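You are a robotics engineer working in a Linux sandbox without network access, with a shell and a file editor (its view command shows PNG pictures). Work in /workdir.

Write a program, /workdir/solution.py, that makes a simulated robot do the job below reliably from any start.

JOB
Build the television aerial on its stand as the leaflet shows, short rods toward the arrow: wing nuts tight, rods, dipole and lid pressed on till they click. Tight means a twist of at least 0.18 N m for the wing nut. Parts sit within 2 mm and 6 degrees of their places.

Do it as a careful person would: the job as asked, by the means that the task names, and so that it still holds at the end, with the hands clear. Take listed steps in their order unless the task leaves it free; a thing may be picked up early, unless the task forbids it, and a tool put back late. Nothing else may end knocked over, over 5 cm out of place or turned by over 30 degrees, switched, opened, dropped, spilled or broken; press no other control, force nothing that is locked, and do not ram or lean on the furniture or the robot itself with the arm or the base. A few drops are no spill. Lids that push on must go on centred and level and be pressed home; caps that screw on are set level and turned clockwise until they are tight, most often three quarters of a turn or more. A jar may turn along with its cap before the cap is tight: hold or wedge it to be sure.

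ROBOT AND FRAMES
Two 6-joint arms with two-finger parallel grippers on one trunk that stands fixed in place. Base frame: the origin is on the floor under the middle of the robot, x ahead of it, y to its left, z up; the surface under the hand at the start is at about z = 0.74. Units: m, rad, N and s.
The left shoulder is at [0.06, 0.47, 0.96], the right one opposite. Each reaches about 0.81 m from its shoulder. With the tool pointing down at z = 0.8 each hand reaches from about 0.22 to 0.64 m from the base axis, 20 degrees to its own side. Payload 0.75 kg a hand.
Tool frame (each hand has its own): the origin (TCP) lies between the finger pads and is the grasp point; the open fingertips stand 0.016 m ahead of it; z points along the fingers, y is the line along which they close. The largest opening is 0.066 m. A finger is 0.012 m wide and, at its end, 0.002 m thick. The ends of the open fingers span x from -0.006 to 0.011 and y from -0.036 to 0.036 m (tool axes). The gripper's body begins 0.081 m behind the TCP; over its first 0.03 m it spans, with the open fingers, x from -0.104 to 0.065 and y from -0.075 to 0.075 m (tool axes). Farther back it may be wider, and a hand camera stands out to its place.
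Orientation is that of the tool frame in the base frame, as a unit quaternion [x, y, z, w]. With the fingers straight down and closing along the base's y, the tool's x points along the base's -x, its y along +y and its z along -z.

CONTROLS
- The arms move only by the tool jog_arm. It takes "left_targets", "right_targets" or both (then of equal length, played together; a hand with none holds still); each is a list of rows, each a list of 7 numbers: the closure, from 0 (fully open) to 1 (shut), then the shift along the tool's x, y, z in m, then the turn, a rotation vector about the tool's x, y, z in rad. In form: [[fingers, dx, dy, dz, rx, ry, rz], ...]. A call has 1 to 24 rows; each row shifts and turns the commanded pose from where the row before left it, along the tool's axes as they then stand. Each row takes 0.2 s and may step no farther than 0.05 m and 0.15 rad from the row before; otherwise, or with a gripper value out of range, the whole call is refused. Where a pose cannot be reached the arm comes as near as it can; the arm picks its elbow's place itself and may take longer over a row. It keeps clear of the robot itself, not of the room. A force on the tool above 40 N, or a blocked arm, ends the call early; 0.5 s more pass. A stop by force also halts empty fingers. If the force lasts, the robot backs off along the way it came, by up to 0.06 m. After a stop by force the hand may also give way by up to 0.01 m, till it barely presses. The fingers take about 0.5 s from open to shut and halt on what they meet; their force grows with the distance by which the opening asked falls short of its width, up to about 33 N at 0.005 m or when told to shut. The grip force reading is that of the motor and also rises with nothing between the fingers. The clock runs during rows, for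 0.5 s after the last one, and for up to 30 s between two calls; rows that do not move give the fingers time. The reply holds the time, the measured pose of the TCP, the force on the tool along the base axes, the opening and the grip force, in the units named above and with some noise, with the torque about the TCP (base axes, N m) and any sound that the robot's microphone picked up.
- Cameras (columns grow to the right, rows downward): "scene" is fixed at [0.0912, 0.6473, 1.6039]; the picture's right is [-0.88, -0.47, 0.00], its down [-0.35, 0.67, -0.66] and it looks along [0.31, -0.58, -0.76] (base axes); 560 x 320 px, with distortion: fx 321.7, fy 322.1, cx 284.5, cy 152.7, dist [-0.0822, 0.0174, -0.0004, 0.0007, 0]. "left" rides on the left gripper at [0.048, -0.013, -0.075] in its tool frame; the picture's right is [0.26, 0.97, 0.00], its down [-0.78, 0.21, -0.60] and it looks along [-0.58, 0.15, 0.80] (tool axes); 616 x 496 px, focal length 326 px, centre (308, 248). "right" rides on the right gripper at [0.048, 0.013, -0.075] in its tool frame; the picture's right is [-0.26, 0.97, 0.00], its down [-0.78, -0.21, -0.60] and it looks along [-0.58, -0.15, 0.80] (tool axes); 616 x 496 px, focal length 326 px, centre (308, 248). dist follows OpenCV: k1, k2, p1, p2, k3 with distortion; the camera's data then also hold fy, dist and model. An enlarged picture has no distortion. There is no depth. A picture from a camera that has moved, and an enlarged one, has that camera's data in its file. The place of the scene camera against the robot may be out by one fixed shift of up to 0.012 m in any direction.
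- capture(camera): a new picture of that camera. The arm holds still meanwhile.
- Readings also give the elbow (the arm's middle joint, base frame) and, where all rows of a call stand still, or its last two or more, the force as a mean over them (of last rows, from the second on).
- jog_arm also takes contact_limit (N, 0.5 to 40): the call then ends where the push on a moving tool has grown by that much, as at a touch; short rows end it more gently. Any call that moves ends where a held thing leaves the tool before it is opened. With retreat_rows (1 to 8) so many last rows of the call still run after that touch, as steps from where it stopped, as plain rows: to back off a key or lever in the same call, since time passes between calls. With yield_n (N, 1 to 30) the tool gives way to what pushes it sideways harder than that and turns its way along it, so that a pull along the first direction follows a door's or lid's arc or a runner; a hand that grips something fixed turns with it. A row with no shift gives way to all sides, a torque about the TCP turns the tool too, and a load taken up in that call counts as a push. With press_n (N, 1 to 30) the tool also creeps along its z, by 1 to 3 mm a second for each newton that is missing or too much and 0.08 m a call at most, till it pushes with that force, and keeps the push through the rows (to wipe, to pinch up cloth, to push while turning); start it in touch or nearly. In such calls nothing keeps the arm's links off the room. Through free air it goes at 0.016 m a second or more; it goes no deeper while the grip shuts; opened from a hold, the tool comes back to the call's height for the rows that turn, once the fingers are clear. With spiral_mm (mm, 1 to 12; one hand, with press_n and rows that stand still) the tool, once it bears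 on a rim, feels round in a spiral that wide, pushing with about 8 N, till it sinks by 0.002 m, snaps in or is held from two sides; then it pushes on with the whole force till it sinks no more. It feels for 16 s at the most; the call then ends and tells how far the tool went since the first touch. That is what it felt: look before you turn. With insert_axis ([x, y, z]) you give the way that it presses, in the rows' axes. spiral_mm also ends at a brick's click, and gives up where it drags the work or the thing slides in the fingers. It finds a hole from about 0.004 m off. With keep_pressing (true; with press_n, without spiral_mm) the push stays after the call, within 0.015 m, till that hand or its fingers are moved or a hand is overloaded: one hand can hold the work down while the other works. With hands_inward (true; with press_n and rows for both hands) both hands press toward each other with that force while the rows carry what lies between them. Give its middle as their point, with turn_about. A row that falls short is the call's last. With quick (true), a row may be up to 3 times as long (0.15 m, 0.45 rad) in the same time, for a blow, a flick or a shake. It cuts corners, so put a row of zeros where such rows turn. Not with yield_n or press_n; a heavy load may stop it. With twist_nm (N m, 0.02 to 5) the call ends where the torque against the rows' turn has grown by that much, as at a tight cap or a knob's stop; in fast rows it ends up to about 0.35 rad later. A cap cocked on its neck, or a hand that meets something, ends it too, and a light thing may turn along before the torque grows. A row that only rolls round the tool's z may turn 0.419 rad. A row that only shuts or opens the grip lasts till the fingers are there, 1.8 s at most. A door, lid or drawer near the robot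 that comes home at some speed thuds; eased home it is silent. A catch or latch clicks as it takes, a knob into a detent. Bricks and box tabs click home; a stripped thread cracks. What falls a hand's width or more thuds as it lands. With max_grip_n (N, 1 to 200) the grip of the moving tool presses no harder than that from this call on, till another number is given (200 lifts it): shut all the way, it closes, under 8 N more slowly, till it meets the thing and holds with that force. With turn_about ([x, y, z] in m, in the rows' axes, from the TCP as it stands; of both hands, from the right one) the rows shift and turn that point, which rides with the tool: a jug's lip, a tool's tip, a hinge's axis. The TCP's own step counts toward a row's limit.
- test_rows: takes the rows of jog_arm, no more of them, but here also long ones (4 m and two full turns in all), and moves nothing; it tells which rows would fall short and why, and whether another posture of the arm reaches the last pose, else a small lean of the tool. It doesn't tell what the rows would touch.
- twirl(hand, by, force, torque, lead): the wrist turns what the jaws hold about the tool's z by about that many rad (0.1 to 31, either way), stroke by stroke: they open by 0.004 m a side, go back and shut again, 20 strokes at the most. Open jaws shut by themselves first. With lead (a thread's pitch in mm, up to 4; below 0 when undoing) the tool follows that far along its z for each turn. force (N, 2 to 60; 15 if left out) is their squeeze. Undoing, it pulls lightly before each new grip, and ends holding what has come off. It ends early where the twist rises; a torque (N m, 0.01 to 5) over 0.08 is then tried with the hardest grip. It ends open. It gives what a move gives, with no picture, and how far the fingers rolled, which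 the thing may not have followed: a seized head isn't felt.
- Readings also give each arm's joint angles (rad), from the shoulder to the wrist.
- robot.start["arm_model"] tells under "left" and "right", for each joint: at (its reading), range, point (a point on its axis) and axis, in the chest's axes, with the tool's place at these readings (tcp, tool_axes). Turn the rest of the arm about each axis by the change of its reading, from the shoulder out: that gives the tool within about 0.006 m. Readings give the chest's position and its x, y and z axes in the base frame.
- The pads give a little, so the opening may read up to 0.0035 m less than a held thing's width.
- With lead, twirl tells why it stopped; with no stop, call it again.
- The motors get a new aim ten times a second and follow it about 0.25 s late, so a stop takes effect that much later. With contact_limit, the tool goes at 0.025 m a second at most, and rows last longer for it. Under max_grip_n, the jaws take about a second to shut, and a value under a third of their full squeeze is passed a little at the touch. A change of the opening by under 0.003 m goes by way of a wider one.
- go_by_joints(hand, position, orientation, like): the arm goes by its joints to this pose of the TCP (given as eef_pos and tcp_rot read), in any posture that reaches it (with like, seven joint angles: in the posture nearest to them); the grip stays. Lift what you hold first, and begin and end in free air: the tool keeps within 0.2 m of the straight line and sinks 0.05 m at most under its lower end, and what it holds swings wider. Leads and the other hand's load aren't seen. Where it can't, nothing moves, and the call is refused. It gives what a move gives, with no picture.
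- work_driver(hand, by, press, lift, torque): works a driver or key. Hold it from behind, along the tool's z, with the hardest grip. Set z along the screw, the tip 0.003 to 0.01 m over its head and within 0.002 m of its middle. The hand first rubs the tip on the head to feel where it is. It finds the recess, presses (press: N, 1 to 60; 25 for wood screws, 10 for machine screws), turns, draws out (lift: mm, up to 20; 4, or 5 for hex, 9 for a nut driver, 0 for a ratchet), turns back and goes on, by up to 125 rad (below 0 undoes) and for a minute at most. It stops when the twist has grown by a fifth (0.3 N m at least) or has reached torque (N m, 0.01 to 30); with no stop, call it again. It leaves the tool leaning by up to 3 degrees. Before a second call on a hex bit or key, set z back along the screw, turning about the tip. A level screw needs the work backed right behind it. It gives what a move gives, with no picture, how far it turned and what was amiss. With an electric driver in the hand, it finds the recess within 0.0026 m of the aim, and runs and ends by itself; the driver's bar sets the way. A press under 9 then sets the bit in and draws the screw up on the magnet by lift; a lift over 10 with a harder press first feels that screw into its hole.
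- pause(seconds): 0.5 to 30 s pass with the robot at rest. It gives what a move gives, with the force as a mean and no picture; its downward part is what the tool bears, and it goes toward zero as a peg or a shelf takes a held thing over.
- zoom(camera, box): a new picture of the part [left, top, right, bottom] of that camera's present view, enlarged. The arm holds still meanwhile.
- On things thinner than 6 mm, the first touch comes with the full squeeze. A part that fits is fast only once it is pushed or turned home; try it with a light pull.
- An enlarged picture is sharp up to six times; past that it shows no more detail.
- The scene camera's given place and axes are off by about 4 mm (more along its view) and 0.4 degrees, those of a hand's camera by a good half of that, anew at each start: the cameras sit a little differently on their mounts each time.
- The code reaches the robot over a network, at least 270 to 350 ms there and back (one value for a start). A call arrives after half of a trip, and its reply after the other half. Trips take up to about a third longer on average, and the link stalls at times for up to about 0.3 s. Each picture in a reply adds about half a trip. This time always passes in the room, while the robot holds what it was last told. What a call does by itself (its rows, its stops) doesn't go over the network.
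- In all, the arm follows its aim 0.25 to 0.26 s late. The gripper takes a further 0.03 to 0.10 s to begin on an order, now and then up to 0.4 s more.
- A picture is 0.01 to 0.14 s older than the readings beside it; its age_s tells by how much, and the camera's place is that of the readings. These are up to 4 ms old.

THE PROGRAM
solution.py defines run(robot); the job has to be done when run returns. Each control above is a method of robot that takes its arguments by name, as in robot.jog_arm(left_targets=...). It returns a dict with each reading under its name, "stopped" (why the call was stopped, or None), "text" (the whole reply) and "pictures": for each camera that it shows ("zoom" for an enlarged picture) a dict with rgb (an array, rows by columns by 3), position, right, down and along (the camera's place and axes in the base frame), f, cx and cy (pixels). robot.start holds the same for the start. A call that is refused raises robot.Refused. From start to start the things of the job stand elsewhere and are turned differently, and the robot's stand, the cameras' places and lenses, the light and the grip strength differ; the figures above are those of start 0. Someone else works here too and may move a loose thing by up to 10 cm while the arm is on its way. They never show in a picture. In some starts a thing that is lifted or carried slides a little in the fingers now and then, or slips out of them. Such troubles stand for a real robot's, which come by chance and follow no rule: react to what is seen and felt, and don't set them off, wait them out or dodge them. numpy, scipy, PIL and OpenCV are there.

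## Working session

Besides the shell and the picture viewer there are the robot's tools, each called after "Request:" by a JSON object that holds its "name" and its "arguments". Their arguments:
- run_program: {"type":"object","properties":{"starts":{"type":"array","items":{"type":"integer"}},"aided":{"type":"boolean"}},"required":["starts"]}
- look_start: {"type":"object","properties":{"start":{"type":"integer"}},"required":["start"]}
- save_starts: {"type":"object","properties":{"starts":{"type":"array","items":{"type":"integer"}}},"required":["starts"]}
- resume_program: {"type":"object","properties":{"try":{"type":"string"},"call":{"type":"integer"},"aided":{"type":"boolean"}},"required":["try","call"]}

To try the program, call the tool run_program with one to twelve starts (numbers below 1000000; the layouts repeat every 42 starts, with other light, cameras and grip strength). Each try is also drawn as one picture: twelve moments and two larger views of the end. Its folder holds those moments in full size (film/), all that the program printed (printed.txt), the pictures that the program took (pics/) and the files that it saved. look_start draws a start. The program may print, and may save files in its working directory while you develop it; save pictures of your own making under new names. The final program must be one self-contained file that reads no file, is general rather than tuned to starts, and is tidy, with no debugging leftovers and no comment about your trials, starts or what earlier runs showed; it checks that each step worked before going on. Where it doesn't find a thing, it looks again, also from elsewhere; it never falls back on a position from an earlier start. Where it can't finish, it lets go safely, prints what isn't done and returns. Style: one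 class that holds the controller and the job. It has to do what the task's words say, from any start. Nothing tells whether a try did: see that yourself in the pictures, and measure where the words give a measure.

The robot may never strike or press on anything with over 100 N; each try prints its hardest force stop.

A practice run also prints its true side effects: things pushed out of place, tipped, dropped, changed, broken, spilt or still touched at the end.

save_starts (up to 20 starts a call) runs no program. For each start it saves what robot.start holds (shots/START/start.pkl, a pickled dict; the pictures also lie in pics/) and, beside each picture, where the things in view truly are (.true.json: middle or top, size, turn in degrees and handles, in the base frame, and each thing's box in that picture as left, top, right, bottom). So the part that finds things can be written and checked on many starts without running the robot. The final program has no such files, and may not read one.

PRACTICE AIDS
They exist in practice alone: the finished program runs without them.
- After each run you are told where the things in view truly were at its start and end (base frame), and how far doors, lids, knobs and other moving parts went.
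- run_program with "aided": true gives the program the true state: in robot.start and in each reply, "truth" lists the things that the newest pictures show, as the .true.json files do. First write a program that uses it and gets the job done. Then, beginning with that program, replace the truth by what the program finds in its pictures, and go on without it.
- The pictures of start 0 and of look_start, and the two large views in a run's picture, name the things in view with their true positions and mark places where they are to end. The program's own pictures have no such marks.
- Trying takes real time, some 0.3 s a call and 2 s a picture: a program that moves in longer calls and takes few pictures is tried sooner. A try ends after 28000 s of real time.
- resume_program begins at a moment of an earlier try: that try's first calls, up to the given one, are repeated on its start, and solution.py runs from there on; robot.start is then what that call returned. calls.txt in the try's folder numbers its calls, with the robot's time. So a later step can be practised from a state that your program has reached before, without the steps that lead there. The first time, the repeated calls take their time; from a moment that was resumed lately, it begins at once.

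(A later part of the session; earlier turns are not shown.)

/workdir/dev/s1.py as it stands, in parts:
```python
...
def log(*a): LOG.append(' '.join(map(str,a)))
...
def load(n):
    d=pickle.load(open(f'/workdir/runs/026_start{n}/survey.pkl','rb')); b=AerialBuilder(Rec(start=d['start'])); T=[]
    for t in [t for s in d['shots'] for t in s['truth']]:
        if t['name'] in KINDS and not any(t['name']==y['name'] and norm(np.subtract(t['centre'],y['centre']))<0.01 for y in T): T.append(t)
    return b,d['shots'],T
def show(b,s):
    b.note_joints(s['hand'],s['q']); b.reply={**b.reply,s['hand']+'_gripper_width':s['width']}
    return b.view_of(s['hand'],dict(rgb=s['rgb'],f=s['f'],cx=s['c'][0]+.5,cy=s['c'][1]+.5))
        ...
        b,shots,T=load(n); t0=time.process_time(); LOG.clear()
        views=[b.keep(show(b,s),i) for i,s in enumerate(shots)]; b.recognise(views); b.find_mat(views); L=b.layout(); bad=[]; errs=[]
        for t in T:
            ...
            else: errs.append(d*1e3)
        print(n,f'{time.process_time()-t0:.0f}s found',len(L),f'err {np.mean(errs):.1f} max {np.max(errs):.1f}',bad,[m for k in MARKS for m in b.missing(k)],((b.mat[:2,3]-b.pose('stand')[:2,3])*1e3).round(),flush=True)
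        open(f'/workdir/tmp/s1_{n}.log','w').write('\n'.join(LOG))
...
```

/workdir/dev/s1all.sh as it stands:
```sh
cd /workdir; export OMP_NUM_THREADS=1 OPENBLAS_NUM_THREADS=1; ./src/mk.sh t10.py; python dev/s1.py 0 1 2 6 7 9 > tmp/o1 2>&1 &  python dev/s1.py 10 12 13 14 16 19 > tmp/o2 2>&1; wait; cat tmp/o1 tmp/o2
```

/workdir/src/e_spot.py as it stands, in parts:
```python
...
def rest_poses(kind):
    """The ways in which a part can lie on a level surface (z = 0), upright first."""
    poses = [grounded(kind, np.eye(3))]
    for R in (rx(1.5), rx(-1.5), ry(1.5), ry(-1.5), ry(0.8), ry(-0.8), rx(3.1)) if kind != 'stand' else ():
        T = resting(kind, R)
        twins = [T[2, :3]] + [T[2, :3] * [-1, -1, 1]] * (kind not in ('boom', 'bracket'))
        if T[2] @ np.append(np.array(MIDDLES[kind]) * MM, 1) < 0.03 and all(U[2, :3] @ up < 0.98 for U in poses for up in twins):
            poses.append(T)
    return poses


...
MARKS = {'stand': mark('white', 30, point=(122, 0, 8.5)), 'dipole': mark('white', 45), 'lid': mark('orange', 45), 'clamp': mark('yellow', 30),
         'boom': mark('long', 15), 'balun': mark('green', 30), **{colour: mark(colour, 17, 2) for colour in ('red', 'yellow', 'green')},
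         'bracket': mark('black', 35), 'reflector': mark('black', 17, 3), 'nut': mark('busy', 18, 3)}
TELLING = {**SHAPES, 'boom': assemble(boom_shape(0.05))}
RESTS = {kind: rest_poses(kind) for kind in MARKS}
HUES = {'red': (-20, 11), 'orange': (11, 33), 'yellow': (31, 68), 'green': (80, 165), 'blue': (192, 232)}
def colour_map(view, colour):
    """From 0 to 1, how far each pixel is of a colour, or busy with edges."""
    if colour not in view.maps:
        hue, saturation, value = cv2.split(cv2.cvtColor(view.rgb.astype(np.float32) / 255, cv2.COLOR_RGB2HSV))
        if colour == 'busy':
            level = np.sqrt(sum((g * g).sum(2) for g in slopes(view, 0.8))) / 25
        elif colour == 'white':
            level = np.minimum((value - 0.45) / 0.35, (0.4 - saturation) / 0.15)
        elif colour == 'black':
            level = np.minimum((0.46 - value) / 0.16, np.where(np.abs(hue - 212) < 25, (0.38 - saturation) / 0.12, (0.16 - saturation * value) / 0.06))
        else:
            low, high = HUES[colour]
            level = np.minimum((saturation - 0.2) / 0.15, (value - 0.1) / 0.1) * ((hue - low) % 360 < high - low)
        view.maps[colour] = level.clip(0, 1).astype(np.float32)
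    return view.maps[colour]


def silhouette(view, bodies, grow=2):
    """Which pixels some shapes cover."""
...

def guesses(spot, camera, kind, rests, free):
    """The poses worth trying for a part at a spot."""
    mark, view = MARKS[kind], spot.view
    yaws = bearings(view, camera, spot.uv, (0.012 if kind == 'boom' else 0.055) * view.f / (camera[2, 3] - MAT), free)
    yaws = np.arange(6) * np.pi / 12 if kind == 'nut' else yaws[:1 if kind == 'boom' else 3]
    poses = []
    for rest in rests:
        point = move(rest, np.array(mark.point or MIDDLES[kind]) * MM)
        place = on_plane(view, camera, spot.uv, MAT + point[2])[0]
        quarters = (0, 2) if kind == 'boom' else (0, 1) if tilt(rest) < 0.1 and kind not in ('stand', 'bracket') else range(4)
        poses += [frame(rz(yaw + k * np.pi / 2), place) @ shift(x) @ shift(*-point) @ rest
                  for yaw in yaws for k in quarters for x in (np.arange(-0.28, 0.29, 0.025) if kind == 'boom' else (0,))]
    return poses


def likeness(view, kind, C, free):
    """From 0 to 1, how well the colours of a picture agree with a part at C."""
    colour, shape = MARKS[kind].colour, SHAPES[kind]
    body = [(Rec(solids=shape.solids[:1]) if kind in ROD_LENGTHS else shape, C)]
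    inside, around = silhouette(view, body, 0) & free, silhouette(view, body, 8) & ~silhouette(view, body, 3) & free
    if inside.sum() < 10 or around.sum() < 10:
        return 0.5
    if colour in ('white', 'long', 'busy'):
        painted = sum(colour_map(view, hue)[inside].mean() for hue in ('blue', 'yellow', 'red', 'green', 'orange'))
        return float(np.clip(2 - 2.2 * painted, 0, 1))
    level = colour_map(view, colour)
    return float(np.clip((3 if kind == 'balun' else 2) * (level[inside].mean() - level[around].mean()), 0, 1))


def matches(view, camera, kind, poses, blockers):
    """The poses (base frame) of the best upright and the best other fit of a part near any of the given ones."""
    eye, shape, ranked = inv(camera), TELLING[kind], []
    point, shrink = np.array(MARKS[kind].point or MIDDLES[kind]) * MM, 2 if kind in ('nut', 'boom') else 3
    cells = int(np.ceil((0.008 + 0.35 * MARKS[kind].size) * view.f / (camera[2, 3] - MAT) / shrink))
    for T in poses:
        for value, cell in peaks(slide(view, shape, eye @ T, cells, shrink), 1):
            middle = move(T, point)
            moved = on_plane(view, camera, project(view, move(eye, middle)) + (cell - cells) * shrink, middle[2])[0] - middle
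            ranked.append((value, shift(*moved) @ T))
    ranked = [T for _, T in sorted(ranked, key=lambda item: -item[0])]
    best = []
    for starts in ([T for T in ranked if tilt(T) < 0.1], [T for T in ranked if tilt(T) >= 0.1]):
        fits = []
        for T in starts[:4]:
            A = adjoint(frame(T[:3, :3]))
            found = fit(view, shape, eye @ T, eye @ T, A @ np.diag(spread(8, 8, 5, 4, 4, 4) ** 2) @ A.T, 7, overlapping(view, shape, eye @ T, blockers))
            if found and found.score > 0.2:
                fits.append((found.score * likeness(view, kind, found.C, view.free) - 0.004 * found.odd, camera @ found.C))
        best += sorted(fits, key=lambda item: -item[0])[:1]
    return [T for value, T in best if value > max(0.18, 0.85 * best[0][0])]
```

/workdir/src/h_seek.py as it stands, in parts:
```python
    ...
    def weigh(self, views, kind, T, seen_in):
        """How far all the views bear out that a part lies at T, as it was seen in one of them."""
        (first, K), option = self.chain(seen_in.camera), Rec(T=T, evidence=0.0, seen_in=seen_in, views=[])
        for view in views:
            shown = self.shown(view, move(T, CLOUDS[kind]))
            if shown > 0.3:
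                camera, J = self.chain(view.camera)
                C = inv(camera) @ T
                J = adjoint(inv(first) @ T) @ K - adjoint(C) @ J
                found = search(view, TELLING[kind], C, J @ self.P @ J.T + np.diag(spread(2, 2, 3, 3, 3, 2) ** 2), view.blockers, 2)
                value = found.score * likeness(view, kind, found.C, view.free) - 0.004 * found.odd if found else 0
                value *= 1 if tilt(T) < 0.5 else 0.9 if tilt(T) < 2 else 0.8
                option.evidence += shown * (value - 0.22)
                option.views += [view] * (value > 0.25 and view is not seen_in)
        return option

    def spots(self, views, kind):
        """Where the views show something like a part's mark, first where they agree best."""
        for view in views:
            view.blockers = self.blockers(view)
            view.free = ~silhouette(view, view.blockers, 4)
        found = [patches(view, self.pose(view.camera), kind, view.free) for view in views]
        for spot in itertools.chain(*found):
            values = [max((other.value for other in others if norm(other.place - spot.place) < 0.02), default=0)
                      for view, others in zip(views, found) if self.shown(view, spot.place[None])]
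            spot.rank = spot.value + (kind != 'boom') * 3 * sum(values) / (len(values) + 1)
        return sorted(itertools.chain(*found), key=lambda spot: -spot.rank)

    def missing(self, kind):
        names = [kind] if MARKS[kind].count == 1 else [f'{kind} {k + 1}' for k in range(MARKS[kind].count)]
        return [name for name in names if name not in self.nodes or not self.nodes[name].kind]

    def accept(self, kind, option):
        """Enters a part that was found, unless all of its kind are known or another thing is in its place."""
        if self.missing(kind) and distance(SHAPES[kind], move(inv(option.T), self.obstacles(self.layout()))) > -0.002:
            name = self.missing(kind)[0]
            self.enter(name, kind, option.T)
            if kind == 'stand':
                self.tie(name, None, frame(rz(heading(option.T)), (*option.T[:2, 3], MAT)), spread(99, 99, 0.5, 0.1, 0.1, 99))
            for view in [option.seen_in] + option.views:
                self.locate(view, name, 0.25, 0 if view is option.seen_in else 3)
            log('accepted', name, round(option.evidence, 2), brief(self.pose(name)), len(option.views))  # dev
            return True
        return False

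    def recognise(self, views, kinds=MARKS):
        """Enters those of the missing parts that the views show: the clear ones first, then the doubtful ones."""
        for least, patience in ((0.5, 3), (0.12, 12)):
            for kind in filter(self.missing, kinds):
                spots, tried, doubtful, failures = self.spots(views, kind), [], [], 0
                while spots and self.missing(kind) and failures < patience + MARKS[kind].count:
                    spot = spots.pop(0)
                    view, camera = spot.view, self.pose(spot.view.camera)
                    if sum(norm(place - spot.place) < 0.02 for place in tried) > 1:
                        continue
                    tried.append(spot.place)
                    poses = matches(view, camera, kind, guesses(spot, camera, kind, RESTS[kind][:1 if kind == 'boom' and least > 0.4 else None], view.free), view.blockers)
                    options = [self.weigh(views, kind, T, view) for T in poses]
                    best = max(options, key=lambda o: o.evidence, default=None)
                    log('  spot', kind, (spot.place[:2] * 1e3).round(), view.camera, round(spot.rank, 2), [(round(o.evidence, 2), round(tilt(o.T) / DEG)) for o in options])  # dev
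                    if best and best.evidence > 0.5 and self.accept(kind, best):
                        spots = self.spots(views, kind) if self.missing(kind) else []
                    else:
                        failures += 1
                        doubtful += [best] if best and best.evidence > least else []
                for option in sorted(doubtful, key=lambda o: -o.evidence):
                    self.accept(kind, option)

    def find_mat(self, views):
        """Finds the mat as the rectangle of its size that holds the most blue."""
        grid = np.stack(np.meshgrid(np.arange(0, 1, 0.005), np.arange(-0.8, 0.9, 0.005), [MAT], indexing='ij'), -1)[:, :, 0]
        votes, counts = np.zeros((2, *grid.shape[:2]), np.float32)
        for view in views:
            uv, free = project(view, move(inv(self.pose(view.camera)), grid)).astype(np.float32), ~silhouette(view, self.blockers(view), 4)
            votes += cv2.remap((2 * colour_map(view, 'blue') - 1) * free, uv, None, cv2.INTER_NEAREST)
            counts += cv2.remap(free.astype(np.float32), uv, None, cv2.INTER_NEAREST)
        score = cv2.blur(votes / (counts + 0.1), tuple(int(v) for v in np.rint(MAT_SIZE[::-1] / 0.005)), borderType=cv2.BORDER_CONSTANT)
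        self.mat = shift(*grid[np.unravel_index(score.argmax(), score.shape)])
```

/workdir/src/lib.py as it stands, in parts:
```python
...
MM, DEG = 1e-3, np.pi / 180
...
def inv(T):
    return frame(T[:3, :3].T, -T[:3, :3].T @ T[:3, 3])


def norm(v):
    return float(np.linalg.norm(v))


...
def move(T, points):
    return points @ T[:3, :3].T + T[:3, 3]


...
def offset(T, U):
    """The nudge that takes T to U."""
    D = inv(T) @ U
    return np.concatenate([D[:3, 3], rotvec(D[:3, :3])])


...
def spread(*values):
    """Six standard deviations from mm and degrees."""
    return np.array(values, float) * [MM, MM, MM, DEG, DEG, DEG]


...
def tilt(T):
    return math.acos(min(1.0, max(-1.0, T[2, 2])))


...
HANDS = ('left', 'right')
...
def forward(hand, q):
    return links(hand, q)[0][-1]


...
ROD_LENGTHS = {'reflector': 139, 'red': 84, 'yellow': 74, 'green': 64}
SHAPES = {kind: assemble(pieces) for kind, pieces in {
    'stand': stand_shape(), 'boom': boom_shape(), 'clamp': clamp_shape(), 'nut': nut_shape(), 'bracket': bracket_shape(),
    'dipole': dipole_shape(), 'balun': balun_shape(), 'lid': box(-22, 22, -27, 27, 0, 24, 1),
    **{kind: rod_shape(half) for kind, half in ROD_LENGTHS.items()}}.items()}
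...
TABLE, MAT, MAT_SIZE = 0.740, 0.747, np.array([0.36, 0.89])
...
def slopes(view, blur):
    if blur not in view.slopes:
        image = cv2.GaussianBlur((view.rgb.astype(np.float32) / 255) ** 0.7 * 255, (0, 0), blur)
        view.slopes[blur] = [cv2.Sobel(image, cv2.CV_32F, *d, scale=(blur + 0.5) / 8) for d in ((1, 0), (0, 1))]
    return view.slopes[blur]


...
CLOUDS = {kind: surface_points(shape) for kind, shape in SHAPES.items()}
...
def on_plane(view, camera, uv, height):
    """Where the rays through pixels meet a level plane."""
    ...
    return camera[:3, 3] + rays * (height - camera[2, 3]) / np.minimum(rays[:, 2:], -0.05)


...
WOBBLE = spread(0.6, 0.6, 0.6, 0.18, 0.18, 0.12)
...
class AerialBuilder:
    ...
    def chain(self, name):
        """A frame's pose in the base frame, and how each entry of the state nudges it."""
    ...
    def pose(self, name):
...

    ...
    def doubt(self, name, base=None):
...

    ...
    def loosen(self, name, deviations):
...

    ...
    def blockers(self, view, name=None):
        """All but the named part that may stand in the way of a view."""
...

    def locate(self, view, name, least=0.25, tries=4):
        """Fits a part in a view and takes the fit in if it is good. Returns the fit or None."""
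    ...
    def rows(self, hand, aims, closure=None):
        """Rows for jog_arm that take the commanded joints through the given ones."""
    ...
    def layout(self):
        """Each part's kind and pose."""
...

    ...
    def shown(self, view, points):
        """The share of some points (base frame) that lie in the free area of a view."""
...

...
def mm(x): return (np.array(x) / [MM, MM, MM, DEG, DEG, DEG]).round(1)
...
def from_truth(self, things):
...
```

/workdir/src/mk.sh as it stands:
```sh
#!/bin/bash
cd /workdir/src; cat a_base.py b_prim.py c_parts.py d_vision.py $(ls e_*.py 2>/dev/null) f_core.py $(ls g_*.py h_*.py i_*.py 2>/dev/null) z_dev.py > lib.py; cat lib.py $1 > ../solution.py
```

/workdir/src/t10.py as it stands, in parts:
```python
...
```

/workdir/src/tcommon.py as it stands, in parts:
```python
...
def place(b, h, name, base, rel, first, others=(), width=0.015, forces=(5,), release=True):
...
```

```bash
cd /workdir; export OMP_NUM_THREADS=1 OPENBLAS_NUM_THREADS=1; python - <<'E'
def sub(path, a, b):
    s=open(path).read(); assert s.count(a)==1, (path, a, s.count(a)); open(path,'w').write(s.replace(a,b))
sub('src/e_spot.py',"level = np.sqrt(sum((g * g).sum(2) for g in slopes(view, 0.8))) / 25\n",
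"level = np.sqrt(np.maximum(cv2.cornerMinEigenVal(cv2.GaussianBlur(value, (0, 0), 0.7), 7), 0)) / 0.05\n        elif colour == 'silver':\n            level = cv2.dilate(np.minimum((value - 0.35) / 0.15, (0.4 - saturation) / 0.1), np.ones((3, 3), np.uint8))\n")
sub('src/e_spot.py',"or busy with edges","or busy with corners")
s=open('src/e_spot.py').read()
i=s.index('def likeness('); j=s.index('def matches(')
s=s[:i]+'''def likeness(view, kind, C):
    """From 0 to 1, how well the colours of a picture agree with a part at C."""
    colour, solids = MARKS[kind].colour, SHAPES[kind].solids
    area = lambda chosen, grow=0: silhouette(view, [(Rec(solids=chosen), C)], grow) & view.free
    body, tubes = (solids[:3], solids[3:]) if kind in ROD_LENGTHS else (solids, [])
    inside, around = area(body), area(body, 8) & ~area(body, 3)
    if inside.sum() < 10 or around.sum() < 10:
        return 0.5
    if colour in ('white', 'long', 'busy'):
        agreement = [2 - 2.2 * sum(colour_map(view, hue)[inside].mean() for hue in HUES)]
    else:
        agreement = [(3 if kind == 'balun' else 2.2) * (colour_map(view, colour)[inside].mean() - colour_map(view, colour)[around].mean())]
    agreement += [2.5 * colour_map(view, 'silver')[mask].mean() - 0.3 for mask in (area([tube]) for tube in tubes) if mask.sum() > 30]
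    return float(np.clip(min(agreement), 0, 1))


'''+s[j:]
s=s.replace("likeness(view, kind, found.C, view.free)","likeness(view, kind, found.C)")
open('src/e_spot.py','w').write(s)
s=open('src/h_seek.py').read().replace("likeness(view, kind, found.C, view.free)","likeness(view, kind, found.C)")
i=s.index('    def recognise('); j=s.index('    def find_mat(')
s=s[:i]+'''    def explain(self, views, spot, kinds):
        """The part of those kinds, and its pose, that accounts best for a spot; or None."""
        view, camera, options = spot.view, self.pose(spot.view.camera), []
        for kind in filter(self.missing, kinds):
            poses = matches(view, camera, kind, guesses(spot, camera, kind, view.free), view.blockers)
            options += [self.weigh(views, kind, T, view) for T in poses]
        log('  spot', (spot.place[:2] * 1e3).round(), view.camera, round(spot.rank, 2), [f'{o.kind} {o.evidence:.2f} t{tilt(o.T) / DEG:.0f}' for o in options])  # dev
        return max(options, key=lambda option: option.evidence, default=None)

    def recognise(self, views, patience):
        """Enters those of the missing parts that the views show clearly. Returns the spots that are left to explain."""
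        left = []
        for kinds in FAMILIES:
            tried, failures, spots = [], 0, self.spots(views, kinds)
            while spots and failures < patience:
                spot = spots.pop(0)
                if sum(norm(other.place - spot.place) < 0.02 for other in tried) < 2:
                    best = self.explain(views, spot, kinds)
                    tried.append(spot)
                    if best and best.evidence > 0.3 and self.accept(best):
                        spots = self.spots(views, kinds)
                    else:
                        failures += 1
                        spot.rank += 4 * max(best.evidence, 0) if best else 0
                        left.append((kinds, spot))
            left += [(kinds, spot) for spot in spots]
        return sorted((spot for kinds, spot in left if any(map(self.missing, kinds))), key=lambda spot: -spot.rank)

'''+s[j:]
s=s.replace("Rec(T=T, evidence=0.0,","Rec(kind=kind, T=T, evidence=0.0,")
s=s.replace('''    def accept(self, kind, option):
        """Enters a part that was found, unless all of its kind are known or another thing is in its place."""
        if self.missing(kind) and distance''','''    def accept(self, option):
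        """Enters a part that was found, unless another thing is in its place."""
        kind = option.kind
        if distance''')
s=s.replace('''    def spots(self, views, kind):
        """Where the views show something like a part's mark, first where they agree best."""
        for view in views:
            view.blockers = self.blockers(view)
            view.free = ~silhouette(view, view.blockers, 4)
''','''    def spots(self, views, kinds):
        """Where the views show something like the mark of a missing part of those kinds, first where they agree best."""
        kind = next(filter(self.missing, kinds), None)
        if kind is None:
            return []
        for view in views:
            view.blockers = self.blockers(view)
            view.free = ~silhouette(view, view.blockers, 4)
''')
open('src/h_seek.py','w').write(s)
sub('src/e_spot.py','def guesses(spot, camera, kind, rests, free):','def guesses(spot, camera, kind, free):')
sub('src/e_spot.py','    for rest in rests:','    for rest in RESTS[kind]:')
sub('src/e_spot.py',"if kind != 'stand' else ():","if kind not in ('stand', 'boom') else ():")
sub('src/e_spot.py',"[T[2, :3] * [-1, -1, 1]] * (kind not in ('boom', 'bracket'))","[T[2, :3] * [-1, -1, 1]] * (kind != 'bracket')")
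sub('src/e_spot.py',"TELLING =","FAMILIES = [('lid',), ('dipole', 'stand'), ('red',), ('yellow', 'clamp'), ('green', 'balun'), ('reflector', 'bracket'), ('boom',), ('nut',)]\nTELLING =")
sub('dev/s1.py',"b.recognise(views);","left=b.recognise(views,8); log('LEFT',[(s.place[:2]*1e3).astype(int).tolist() for s in left[:12]]);")
sub('dev/s1.py',"f'err {np.mean(errs):.1f}","f'doubt {mm(b.doubt(\"lid\"))[:2]} err {np.mean(errs):.1f}")
E
bash dev/s1all.sh; cat tmp/s1_13.log
```

```text
0 29s found 16 doubt [1.9 2.3] err 7.0 max 15.1 ['bracket [0.404, 0.19] t0: d9000 y91 t0', 'nut [0.391, 0.447] t90: d274 y31 t2', 'reflector [0.497, 0.393] t0: d51 y1 t4'] ['bracket', 'reflector 3', 'nut 3'] [-31.   2.]
1 35s found 18 doubt [2.  2.4] err 2.3 max 5.1 ['reflector [0.44, 0.486] t90: d4 y2 t9'] ['green 2'] [-31.   6.]
2 34s found 18 doubt [2.  2.4] err 6.5 max 14.7 [] ['green 2'] [-31.   6.]
6 30s found 19 doubt [2.  2.2] err 7.0 max 12.8 [] [] [-34.   5.]
7 36s found 15 doubt [2.5 2.1] err 3.8 max 7.8 ['nut [0.636, 0.433] t0: d156 y73 t1', 'nut [0.542, 0.537] t90: d116 y77 t1', 'reflector [0.495, 0.485] t0: d93 y0 t1', 'reflector [0.599, 0.207] t0: d216 y85 t1'] ['reflector 2', 'reflector 3', 'nut 2', 'nut 3'] [-30. -10.]
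9 41s found 17 doubt [2.6 2. ] err 3.7 max 7.9 ['reflector [0.445, 0.388] t0: d26 y1 t1', 'red [0.34, -0.311] t0: d194 y0 t4', 'green [0.627, -0.269] t180: d8 y0 t2'] ['red 2', 'green 2'] [-33.   7.]
10 28s found 17 doubt [1.9 2.1] err 14.3 max 18.8 ['nut [0.286, 0.152] t42: d327 y80 t4', 'nut [0.276, 0.06] t90: d363 y13 t4'] ['nut 2', 'nut 3'] [-34.  -4.]
12 33s found 17 doubt [2.1 2.1] err 10.7 max 19.4 ['dipole [0.355, -0.08] t0: d9000 y0 t0', 'red [0.34, -0.261] t0: d200 y1 t2'] ['dipole', 'red 2'] [-15.  28.]
13 43s found 14 doubt [2.  2.5] err 2.8 max 3.4 ['clamp [0.549, 0.013] t0: d28 y2 t10', 'bracket [0.348, 0.34] t0: d9000 y90 t0', 'nut [0.481, 0.584] t14: d245 y68 t2', 'reflector [0.438, 0.544] t0: d168 y3 t1', 'reflector [0.438, 0.497] t0: d143 y3 t1', 'yellow [0.331, -0.249] t0: d297 y4 t9'] ['yellow 2', 'bracket', 'reflector 2', 'reflector 3', 'nut 3'] [-34.  -2.]
14 35s found 18 doubt [2.  2.5] err 3.9 max 6.5 ['red [0.633, -0.501] t0: d277 y23 t1'] ['red 2'] [-33.   3.]
16 35s found 12 doubt [2.5 2.2] err 12.9 max 16.9 ['clamp [0.61, 0.043] t0: d9000 y23 t0', 'bracket [0.405, 0.13] t0: d9000 y90 t0', 'nut [0.667, 0.176] t0: d238 y56 t5', 'reflector [0.495, 0.288] t0: d44 y2 t1', 'reflector [0.444, 0.251] t0: d100 y5 t1', 'red [0.5, -0.654] t0: d9000 y46 t0', 'red [0.665, -0.474] t11: d9000 y68 t0', 'yellow [0.453, -0.458] t0: d21 y0 t4'] ['clamp', 'red 1', 'red 2', 'bracket', 'reflector 2', 'reflector 3', 'nut 3'] [-35.   6.]
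19 45s found 16 doubt [1.7 1.8] err 3.8 max 6.2 ['clamp [0.295, 0.205] t20: d9000 y81 t0', 'reflector [0.495, 0.391] t0: d45 y0 t2', 'red [0.39, -0.261] t0: d8 y1 t14', 'green [0.615, -0.082] t0: d368 y77 t13'] ['clamp', 'green 2', 'reflector 3'] [-34.  -2.]
  spot [ 590. -259.] view 8 2.13 ['lid 2.24 t0', 'lid 1.57 t180']
accepted lid 2.24 [ 598.8 -265.7  746. ] yaw -39.6 up [-0.6 -0.9] 4
  spot [359. -19.] view 0 1.85 ['dipole 0.65 t3']
accepted dipole 0.65 [347.2 -17.8 742.7] yaw -179.8 up [-1.9 -1.3] 3
  spot [451.  -4.] view 0 1.93 ['stand 1.33 t2']
accepted stand 1.33 [450.7 122.3 747.2] yaw -90.1 up [-0. -0.] 5
  spot [ 441. -436.] view 11 2.21 ['red 0.62 t0', 'red 0.09 t91']
accepted red 1 0.62 [ 439.6 -434.9  740. ] yaw -26.7 up [-1.9 -0. ] 4
  spot [ 470. -236.] view 6 2.14 ['red 1.07 t2', 'red 0.23 t88']
accepted red 2 1.07 [ 470.7 -233.2  747.7] yaw -25.3 up [-0.7  0.8] 4
  spot [ 602. -365.] view 9 2.06 ['yellow 0.54 t5', 'yellow 0.38 t92']
accepted yellow 1 0.54 [ 602.8 -369.3  740.6] yaw -94.0 up [-4.6  7.6] 4
  spot [ 329. -251.] view 8 1.99 ['yellow 0.25 t8', 'yellow 0.22 t174', 'clamp -0.20 t90']
  spot [ 330. -248.] view 10 1.96 []
  spot [572. -15.] view 9 1.71 ['yellow -0.67 t2', 'yellow -0.64 t175']
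  spot [257. 504.] view 3 1.56 ['yellow -0.50 t1', 'clamp -0.05 t7', 'clamp -0.06 t176']
  spot [255. 499.] view 4 1.56 ['clamp 0.01 t161']
  spot [255. 549.] view 4 1.47 ['clamp 0.12 t19', 'clamp 0.08 t162']
  spot [252. 539.] view 2 1.44 ['clamp 0.28 t18', 'clamp -0.10 t161']
  spot [526.  37.] view 3 1.37 ['clamp 0.32 t8', 'clamp -0.06 t168']
accepted clamp 0.32 [534.3  32.9 761.6] yaw 154.2 up [-6.3 -7.7] 2
  spot [572. -15.] view 9 1.83 ['yellow -0.52 t2', 'yellow -0.39 t175']
  spot [ 344. -347.] view 8 2.09 ['green 0.36 t3', 'green 0.13 t95', 'balun -0.22 t111']
accepted green 1 0.36 [ 341.9 -348.4  740.3] yaw 9.2 up [2.9 1. ] 2
  spot [ 643. -184.] view 6 2.01 ['green 0.39 t0', 'green 0.19 t88']
accepted green 2 0.39 [ 644.  -184.8  741.4] yaw 81.7 up [-0.2 -0.3] 2
  spot [545.  72.] view 6 0.9 ['balun 1.30 t1']
accepted balun 1.3 [558.9  81.2 747.3] yaw -46.1 up [-0.8  1.1] 4
  spot [ 442. -683.] view 10 1.5 ['bracket -0.18 t97']
  spot [ 458. -683.] view 10 1.48 ['bracket -0.14 t94']
  spot [ 468. -682.] view 11 1.42 ['reflector -0.14 t12', 'bracket -0.11 t94']
  spot [ 482. -683.] view 10 1.42 []
  spot [567. 438.] view 4 1.38 ['reflector 0.48 t5', 'reflector 0.32 t87']
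accepted reflector 1 0.48 [571.1 438.7 746.7] yaw -87.3 up [-1.  -0.4] 2
  spot [349. 529.] view 3 1.3 []
  spot [344. 536.] view 5 1.3 ['reflector -0.40 t95', 'bracket -0.58 t132']
  spot [ 425. -683.] view 11 1.29 ['bracket -0.28 t94']
  spot [494. 573.] view 5 1.27 ['reflector -0.09 t2', 'reflector -0.10 t89']
  spot [272. 189.] view 2 1.41 ['boom 1.05 t1']
accepted boom 1.05 [280.5 132.5 747.4] yaw -90.2 up [-1.   0.1] 3
  spot [544. 175.] view 5 1.86 ['nut 1.16 t3']
accepted nut 1 1.16 [541.2 165.1 747.3] yaw 81.7 up [ 5.2 -2.9] 4
  spot [502. 339.] view 3 1.78 ['nut 1.28 t6']
accepted nut 2 1.28 [499.2 339.5 746.8] yaw 8.5 up [ 2.4 -0.2] 3
  spot [ 405. -251.] view 8 1.63 ['nut -0.44 t2', 'nut -0.48 t180']
  spot [ 403. -251.] view 7 1.62 ['nut -0.30 t2', 'nut -0.49 t178']
  spot [ 342. -247.] view 7 1.43 ['nut -0.34 t178']
  spot [254. 515.] view 4 1.43 []
  spot [256. 498.] view 2 1.42 []
  spot [300. 501.] view 2 1.4 []
  spot [300. 548.] view 2 1.4 ['nut -0.48 t93']
  spot [299. 545.] view 4 1.4 ['nut -0.24 t177']
LEFT [[329, -250], [252, 539], [254, 548], [329, -248], [572, -15], [572, -14], [405, -250], [402, -251], [254, 499], [576, -3], [256, 503], [256, 503]]
```

```bash
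cd /workdir; python - <<'E'
import cv2,numpy as np
a=cv2.imread('tmp/s1_16.jpg'); b=cv2.imread('tmp/s1_13.jpg')
t=lambda im,k: im[496*(k//4):496*(k//4+1),616*(k%4):616*(k%4+1)]
cv2.imwrite('tmp/a.png',np.vstack([np.hstack([t(a,k) for k in (1,2,9)]),np.hstack([t(b,k) for k in (2,5,8)])]))
E
grep -v "spot.*nut" tmp/s1_16.log | cut -c1-130 | head -50
```

```text
  spot [ 501. -334.] view 7 1.81 ['lid 1.81 t3', 'lid 1.27 t177']
accepted lid 1.81 [ 497.4 -362.8  741.8] yaw -172.2 up [ 0.7 -0.2] 3
  spot [ 403. -239.] view 8 1.87 ['dipole 0.54 t4']
accepted dipole 0.54 [ 403.  -238.4  741.7] yaw 178.1 up [2. 1.] 4
  spot [ 511. -228.] view 9 1.83 ['stand 1.24 t1']
accepted stand 1.24 [509.8 -91.7 746.9] yaw -90.9 up [ 0. -0.] 4
  spot [ 495. -656.] view 11 1.9 ['red 0.28 t1', 'red 0.07 t90']
  spot [ 491. -658.] view 10 1.84 ['red 0.20 t1', 'red 0.16 t91']
  spot [ 662. -482.] view 11 1.55 ['red 0.29 t1', 'red 0.23 t90']
  spot [ 445. -464.] view 9 2.26 ['yellow 0.40 t1', 'yellow 0.17 t89']
accepted yellow 1 0.4 [ 441.4 -468.1  735.7] yaw -88.0 up [4.  0.4] 3
  spot [ 660. -334.] view 6 2.0 ['yellow 0.41 t6', 'yellow -0.12 t90']
accepted yellow 2 0.41 [ 656.5 -343.6  742. ] yaw -97.4 up [11.7 -0.5] 2
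  spot [517. 419.] view 0 1.68 ['clamp -0.61 t7']
  spot [522. 407.] view 1 1.48 []
  spot [527. 617.] view 5 1.41 []
  spot [593.  36.] view 7 1.37 ['clamp 0.25 t3', 'clamp -0.03 t163']
  spot [517. 622.] view 4 1.37 ['clamp -0.22 t8']
  spot [630.  15.] view 7 1.33 ['clamp 0.27 t2', 'clamp -0.03 t162']
  spot [615.  24.] view 7 1.23 ['clamp 0.26 t2', 'clamp -0.03 t162']
  spot [517. 553.] view 3 1.17 []
  spot [ 331. -584.] view 11 2.14 ['green 0.63 t1', 'green 0.36 t91', 'balun -0.32 t115']
accepted green 1 0.63 [ 324.  -582.9  740.3] yaw -33.2 up [0.8 0.1] 2
  spot [ 648. -412.] view 11 1.81 ['green 0.33 t2', 'green 0.28 t89', 'balun -0.15 t98']
accepted green 2 0.33 [ 641.7 -411.6  744.6] yaw -85.9 up [13.9  0.8] 1
  spot [595. -94.] view 1 0.9 ['balun 0.67 t4', 'balun -0.41 t177']
accepted balun 0.67 [ 592.5 -109.1  746.8] yaw 140.5 up [-0.5 -0.3] 3
  spot [504. 329.] view 1 1.97 ['reflector 0.28 t1', 'reflector -0.31 t176']
  spot [503. 330.] view 0 1.96 ['reflector 0.61 t0', 'reflector 0.44 t88']
accepted reflector 1 0.61 [506.4 330.5 753.9] yaw 87.9 up [-0.8  0.4] 2
  spot [508. 283.] view 0 1.72 ['reflector -0.11 t2', 'reflector -0.18 t92']
  spot [452. 245.] view 1 1.72 ['reflector 0.03 t2', 'reflector -0.15 t88']
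  spot [454. 248.] view 0 1.71 ['reflector 0.23 t3', 'reflector -0.12 t93']
  spot [504. 280.] view 1 1.71 ['reflector -0.26 t93']
  spot [410.  88.] view 0 1.59 []
  spot [414.  83.] view 6 1.54 []
  spot [415. 156.] view 1 1.51 []
  spot [ 298. -225.] view 8 1.18 []
  spot [ 326. -229.] view 8 1.08 ['boom 0.84 t3']
accepted boom 0.84 [336.  -83.7 748.6] yaw -91.6 up [ 1.6 -0.7] 4
  spot [ 427. -597.] view 8 1.72 []
accepted nut 1 0.87 [391.5 368.7 738.4] yaw 13.1 up [0.9 0.5] 4
  spot [ 428. -597.] view 8 1.72 []
accepted nut 2 0.97 [536.9 376.2 736.1] yaw 144.3 up [ 3.1 -3.8] 3
  spot [590. 244.] view 5 1.6 []
LEFT [[503, 328], [495, -655], [661, -482], [454, 247], [490, -657], [629, 15], [593, 36], [615, 23], [451, 244], [508, 283], [427
```

View /workdir/tmp/a.png

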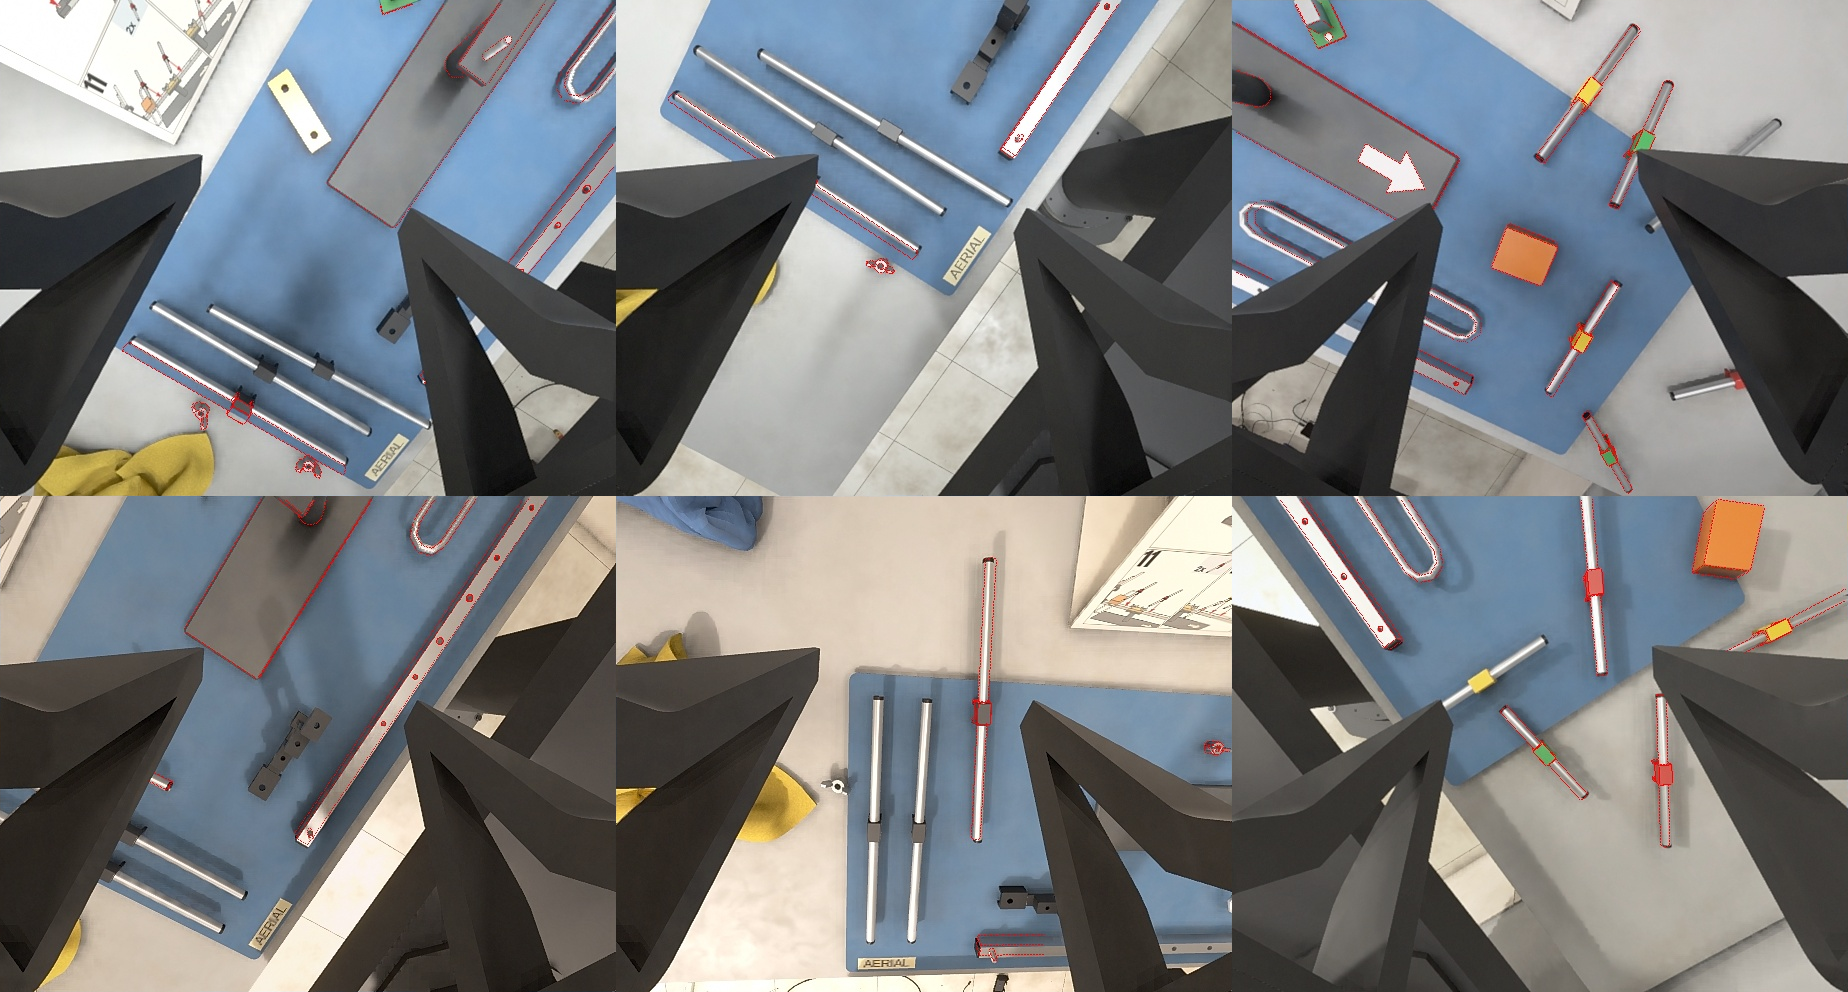

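```bash
cd /workdir; export OMP_NUM_THREADS=1 OPENBLAS_NUM_THREADS=1; cat > dev/s5.py <<'E'
exec(open('/workdir/dev/s1.py').read().split("if __name__")[0])
import copy
out={}
for n in map(int,sys.argv[1:]):
    b0,shots,T=load(n); T=[t for t in T if t['tilt']<3]; rows=[]
    for i,s in enumerate(shots):
        b=copy.copy(b0); b.nodes=copy.deepcopy(b0.nodes); b.P=b0.P.copy(); b.q=copy.deepcopy(b0.q)
        from_truth(b,T); v=show(b,s); h=s['hand']; b.loosen(h,spread(3,3,3,1,1,1)); v.free=~silhouette(v,v.fingers,4)
        L=b.layout(); order=sorted(L,key=lambda k:-b.shown(v,move(L[k][1],CLOUDS[L[k][0]]))*{'stand':3,'lid':3,'dipole':2.5,'boom':.9,'nut':.5,'reflector':.8}.get(L[k][0],1))
        ok=[]
        for k in order:
            if b.shown(v,move(L[k][1],CLOUDS[L[k][0]]))>0.2:
                f=b.locate(v,k,0.3,6); ok.append(round(f.odd) if f else None)
        J=b.chain(v.camera)[1]; C=J@b.P@J.T; cam=b.pose(v.camera)
        rows.append(dict(hand=h,q=s['q'],cam=cam,C=C,ok=ok))
        print(n,i,mm(offset(forward(h,s['q'])@b.lens[h],cam)),mm(np.sqrt(np.diag(C))),ok)
    pickle.dump(rows,open(f'/workdir/tmp/cam_{n}.pkl','wb'))
E
(python dev/s5.py 0 1 2 6 7 9 > tmp/o1 2>&1 &  python dev/s5.py 10 12 13 14 16 19 > tmp/o2 2>&1; wait); grep -E "^(13|16|10) " tmp/o2
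```

```text
10 0 [ 2.  -4.5  8.9 -2.2 -0.8 -0.3] [1.  0.9 0.4 0.1 0.1 0.1] [3, 2, 1, 2, 1, 0, 1, 2, 3]
10 1 [ 4.7 -1.5  7.7 -0.6 -1.9 -0.8] [0.9 0.8 0.4 0.1 0.1 0.1] [2, 3, 0, 1, 1, 1, 2, 0, 2]
10 2 [ 4.9  1.3  9.4 -0.8 -2.2  0.4] [1.3 1.7 0.8 0.3 0.2 0.2] [2, 1, 5, 0, None]
10 3 [ 5.3  2.8  8.3  0.1 -2.2 -0. ] [1.4 1.5 0.8 0.2 0.3 0.1] [5, 8, 5, 0, 1, 1]
10 4 [ 7.3  5.4 -0.2 -0.3 -3.3 -0.2] [2.5 3.8 2.3 0.6 0.4 0.3] [2, 3, None, 4]
10 5 [ 0.8  3.4  1.8  0.6 -1.9  0.3] [4.4 3.3 1.9 0.5 0.7 0.4] [1, 2, 0]
10 6 [ 4.  13.9 -4.3  3.9 -0.9 -1.2] [1.2 1.1 0.4 0.1 0.2 0.1] [9, 2, 2, 1, 1, 2, 1]
10 7 [10.9  5.4 -0.7  1.  -2.7 -1.9] [1.1 1.1 0.5 0.1 0.2 0.1] [3, 3, 3, 2, 2, 1, 1, 1, 1]
10 8 [ 6.4  5.7  0.3  2.3 -2.5 -0.2] [1.7 2.  1.  0.3 0.3 0.1] [2, 3, 8, 5, 2, 1, 12]
10 9 [ 5.9  3.5 -3.5  0.6 -2.4 -0.8] [1.6 1.5 1.  0.2 0.3 0.1] [2, 2, 2, 6, 1, 2, 2]
10 10 [ 3.   1.8 -5.3  0.3 -2.6  0. ] [2.2 2.3 1.7 0.3 0.3 0.2] [3, 3, 2, 4, 6, 3]
10 11 [-1.3 -7.7 -4.1 -1.4 -1.6 -0.9] [4.1 3.8 3.  0.5 0.7 0.4] [2, 5]
13 0 [-3.2  7.6 -3.1  2.7  3.  -1.7] [1.4 1.2 0.5 0.2 0.2 0.1] [5, 1, 1, 1, 0, 2]
13 1 [-11.9   4.   -1.4   0.6   4.9  -1.2] [1.  1.  0.5 0.1 0.1 0.1] [7, 1, 0, 1, 3, 2, 0, 0, 1]
13 2 [-8.6  1.8 -2.1  1.3  5.  -2.6] [1.2 1.1 0.5 0.2 0.2 0.1] [8, 16, 4, 0, 2]
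13 3 [-11.4  -1.3  -0.4  -0.4   5.4  -2.2] [1.  0.9 0.5 0.1 0.1 0.1] [8, 1, 2, 2, 4, 2, 0, 0, 1, 1]
13 4 [ 3.   2.1 -4.4 -0.1  4.1 -3.5] [2.  2.3 1.1 0.4 0.3 0.2] [7, 1, 1, 2, 6]
13 5 [-2.4 -1.9 -6.5 -0.5  4.2 -2. ] [2.3 2.3 1.4 0.4 0.3 0.2] [6, 2, None, 3, 2]
13 6 [ 1.  -5.8  0.5 -1.2 -0.9  3.3] [1.1 0.9 0.4 0.1 0.2 0.1] [3, 2, 2, 2, 0, 1, 1, 1]
13 7 [-2.6 -3.2 -1.1  0.2 -0.5  3.2] [1.1 1.  0.5 0.1 0.2 0.1] [3, 1, 2, 1, 1, 2, 2, 1]
13 8 [ 3.2  3.5 -2.8  0.6 -1.2  2.9] [1.5 1.6 0.9 0.3 0.2 0.1] [2, 7, 1, 3, 5, 13]
13 9 [-5.5 -0.7 -0.4  0.6 -0.1  2.7] [2.9 2.7 0.9 0.4 0.5 0.3] [2, 3, 5]
13 10 [ 0.8 -0.   1.   0.7 -1.   2.4] [2.6 2.6 2.3 0.3 0.4 0.2] [2, 1, 2, 3]
13 11 [-2.4  0.7 -2.6  0.9 -0.8  2.5] [2.8 3.6 2.  0.5 0.5 0.3] [2, 0]
16 0 [-1.9 -6.7 -1.9 -1.   0.7 -3.6] [1.  0.9 0.5 0.1 0.1 0.1] [4, 7, 3, 1, 1, 1, 1, 2, 3]
16 1 [-1.1 -2.9 -4.6  0.7  0.9 -3.5] [1.  1.1 0.5 0.1 0.2 0.1] [3, 4, 1, 1, 0, 1, 0, 2, 4, 1, 5]
16 2 [ 1.7  3.2 -3.1  0.9  0.1 -3.5] [1.4 2.  1.2 0.3 0.2 0.1] [3, 1, 3, 9, 1, 8]
16 3 [-19.8   8.5 -10.2  -1.3  -3.4  -4.1] [5.7 6.2 6.  1.1 1.1 0.6] [18, None, None, None, None, None, None]
16 4 [-6.5  4.7 -9.6 -1.2  1.6 -1.4] [5.8 5.9 6.2 0.7 0.9 0.6] [4, None, None, None, None]
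16 5 [ -6.2  21.4 -54.5   2.6  -1.9  -4.1] [4.6 5.6 5.2 0.6 0.7 0.5] [None, 26, 16]
16 6 [ 2.8 -5.6  2.7 -3.4 -0.8 -1.3] [1.2 1.  0.5 0.1 0.2 0.1] [3, 5, 0, 0, 2, 0]
16 7 [-2.1 -5.   2.2 -2.7  1.9 -0. ] [1.1 1.  0.5 0.1 0.2 0.1] [2, 3, 0, 1, 0, 3, None, 1]
16 8 [ 3.6  2.6 -9.2 -1.4  0.6 -1.5] [3.2 2.9 1.3 0.5 0.5 0.2] [4, 13, 5]
16 9 [-4.6 -4.5  0.9 -2.2  2.6 -0.7] [1.2 2.  0.7 0.3 0.2 0.1] [1, 2, 3, 2, None, 3]
16 10 [-3.4 -5.7 -0.6 -2.4  2.6 -1.1] [1.3 2.1 1.4 0.4 0.2 0.1] [3, 3, 3, 1, 3]
16 11 [ 9.6 -6.4 -8.3 -2.1  0.4 -0.7] [5.1 4.2 2.1 0.7 0.8 0.3] [4, 19]
```

```bash
cd /workdir; export OMP_NUM_THREADS=1 OPENBLAS_NUM_THREADS=1; cat > dev/s6.py <<'E'
exec(open('/workdir/dev/s1.py').read().split("if __name__")[0])
from scipy.optimize import minimize
data=[]
for n in (0,1,2,6,7,9,10,12,13,14,16,19):
    b,shots,T=load(n); R=pickle.load(open(f'/workdir/tmp/cam_{n}.pkl','rb'))
    for h in HANDS:
        rows=[r for r in R if r['hand']==h and sum(o is not None for o in r['ok'])>=4 and sum(o is None for o in r['ok'])<=1 and max(o or 0 for o in r['ok'])<20]
        if len(rows)<3: continue
        Js,es=[],[]
        for r in rows:
            b.q[h]=r['q']; cam,J=b.chain(h+' camera'); Js.append(J); es.append(offset(cam,r['cam']))
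        data.append((h,b,np.array(Js),np.array(es),[r['C'] for r in rows]))
print(len(data),sum(len(d[3]) for d in data))
names=['base t','base r','off','grav','sincos','wrist t','wrist r','wob t','wob r']
def nll(x,show=False):
    s=np.exp(x); tot=0; chi=0; cnt=0; loo=[]
    for h,b,J,e,C in data:
        sc=np.ones(len(b.P)); N=b.nodes
        sc[N[h+' base'].at]=np.repeat(s[0:2],3); sc[N[h+' arm'].at]=np.repeat([s[2],s[3],s[4],s[4]],6); sc[N[h+' wrist'].at]=np.repeat(s[5:7],3); sc[N[h].at]=0
        P=b.P*np.outer(sc,sc); JJ=J.reshape(-1,len(P)); K=JJ@P@JJ.T
        for i in range(len(e)):
            W=J[i][:,N[h].at]; K[6*i:6*i+6,6*i:6*i+6]+=C[i]+W@np.diag((WOBBLE*np.repeat(s[7:9],3))**2)@W.T
        Ki=np.linalg.inv(K); y=e.ravel(); c=y@Ki@y; chi+=c; cnt+=len(y); tot+=c+np.linalg.slogdet(K)[1]
        for i in range(len(e)): loo.append(np.linalg.solve(Ki[6*i:6*i+6,6*i:6*i+6],(Ki@y)[6*i:6*i+6]))
    if show: print('chi/n',chi/cnt,'nll',tot,'loo rms',mm(np.sqrt(np.mean(np.square(loo),0))),dict(zip(names,s.round(2))))
    return tot
nll(np.zeros(9),True); r=minimize(nll,np.zeros(9),method='L-BFGS-B',bounds=[(-3,2)]*9); nll(r.x,True)
E
python dev/s6.py
```

```text
21 90
chi/n 1.27171431562068 nll -4997.357012383492 loo rms [3.2 3.7 2.7 0.5 0.6 0.3] {'base t': np.float64(1.0), 'base r': np.float64(1.0), 'off': np.float64(1.0), 'grav': np.float64(1.0), 'sincos': np.float64(1.0), 'wrist t': np.float64(1.0), 'wrist r': np.float64(1.0), 'wob t': np.float64(1.0), 'wob r': np.float64(1.0)}
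chi/n 1.2339113947848779 nll -5155.4883404615975 loo rms [3.1 3.2 2.6 0.5 0.5 0.2] {'base t': np.float64(1.07), 'base r': np.float64(0.78), 'off': np.float64(1.4), 'grav': np.float64(0.05), 'sincos': np.float64(0.05), 'wrist t': np.float64(0.05), 'wrist r': np.float64(0.05), 'wob t': np.float64(1.59), 'wob r': np.float64(0.86)}
```

```bash
cd /workdir; export OMP_NUM_THREADS=1 OPENBLAS_NUM_THREADS=1; cat > dev/s7.py <<'E'
exec(open('/workdir/dev/s1.py').read().split("if __name__")[0])
for n in (0,1,2,6,7,9,10,12,13,14,16,19):
    b,shots,T=load(n); R=pickle.load(open(f'/workdir/tmp/cam_{n}.pkl','rb')); S=[t for t in T if 'stand' in t['name']][0]['centre']; ext=[]
    for s,r in zip(shots,R):
        if sum(o is not None for o in r['ok'])<5: continue
        v=show(b,s); m=cv2.morphologyEx((colour_map(v,'blue')>0.5).astype(np.uint8),cv2.MORPH_OPEN,np.ones((5,5),np.uint8)); y,x=np.nonzero(m)
        P=on_plane(v,r['cam'],np.c_[x,y],MAT)[:,:2]-S[:2]; P=P[(np.abs(P+[.03,0])<[.22,.5]).all(1)]
        ext.append(np.r_[P.min(0),P.max(0)])
    e=np.array(ext)*1e3; print(n,S[:2],np.median(e[:,0]).round(),np.median(e[:,2]).round(),np.sort(e[:,1])[:3].round(),np.sort(e[:,3])[-3:].round())
E
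python dev/s7.py
```

```text
0 [0.506, -0.027] -219.0 145.0 [-453. -451. -451.] [433. 448. 449.]
1 [0.51, 0.015] -216.0 145.0 [-456. -450. -450.] [451. 451. 454.]
2 [0.46, 0.115] -215.0 145.0 [-452. -451. -451.] [450. 450. 450.]
6 [0.505, 0.075] -218.0 148.0 [-451. -450. -449.] [428. 453. 456.]
7 [0.508, 0.077] -213.0 147.0 [-461. -461. -461.] [437. 439. 440.]
9 [0.46, 0.015] -215.0 146.0 [-453. -449. -234.] [449. 450. 450.]
10 [0.51, 0.015] -215.0 145.0 [-452. -451. -450.] [447. 447. 448.]
12 [0.443, 0.035] -198.0 161.0 [-420. -420. -420.] [477. 481. 481.]
13 [0.452, 0.124] -215.0 145.0 [-450. -449. -449.] [450. 450. 452.]
14 [0.51, -0.035] -215.0 145.0 [-450. -449. -448.] [449. 449. 450.]
16 [0.51, -0.085] -215.0 145.0 [-450. -450. -449.] [450. 451. 453.]
19 [0.51, 0.065] -215.0 145.0 [-454. -451. -451.] [452. 453. 462.]
```

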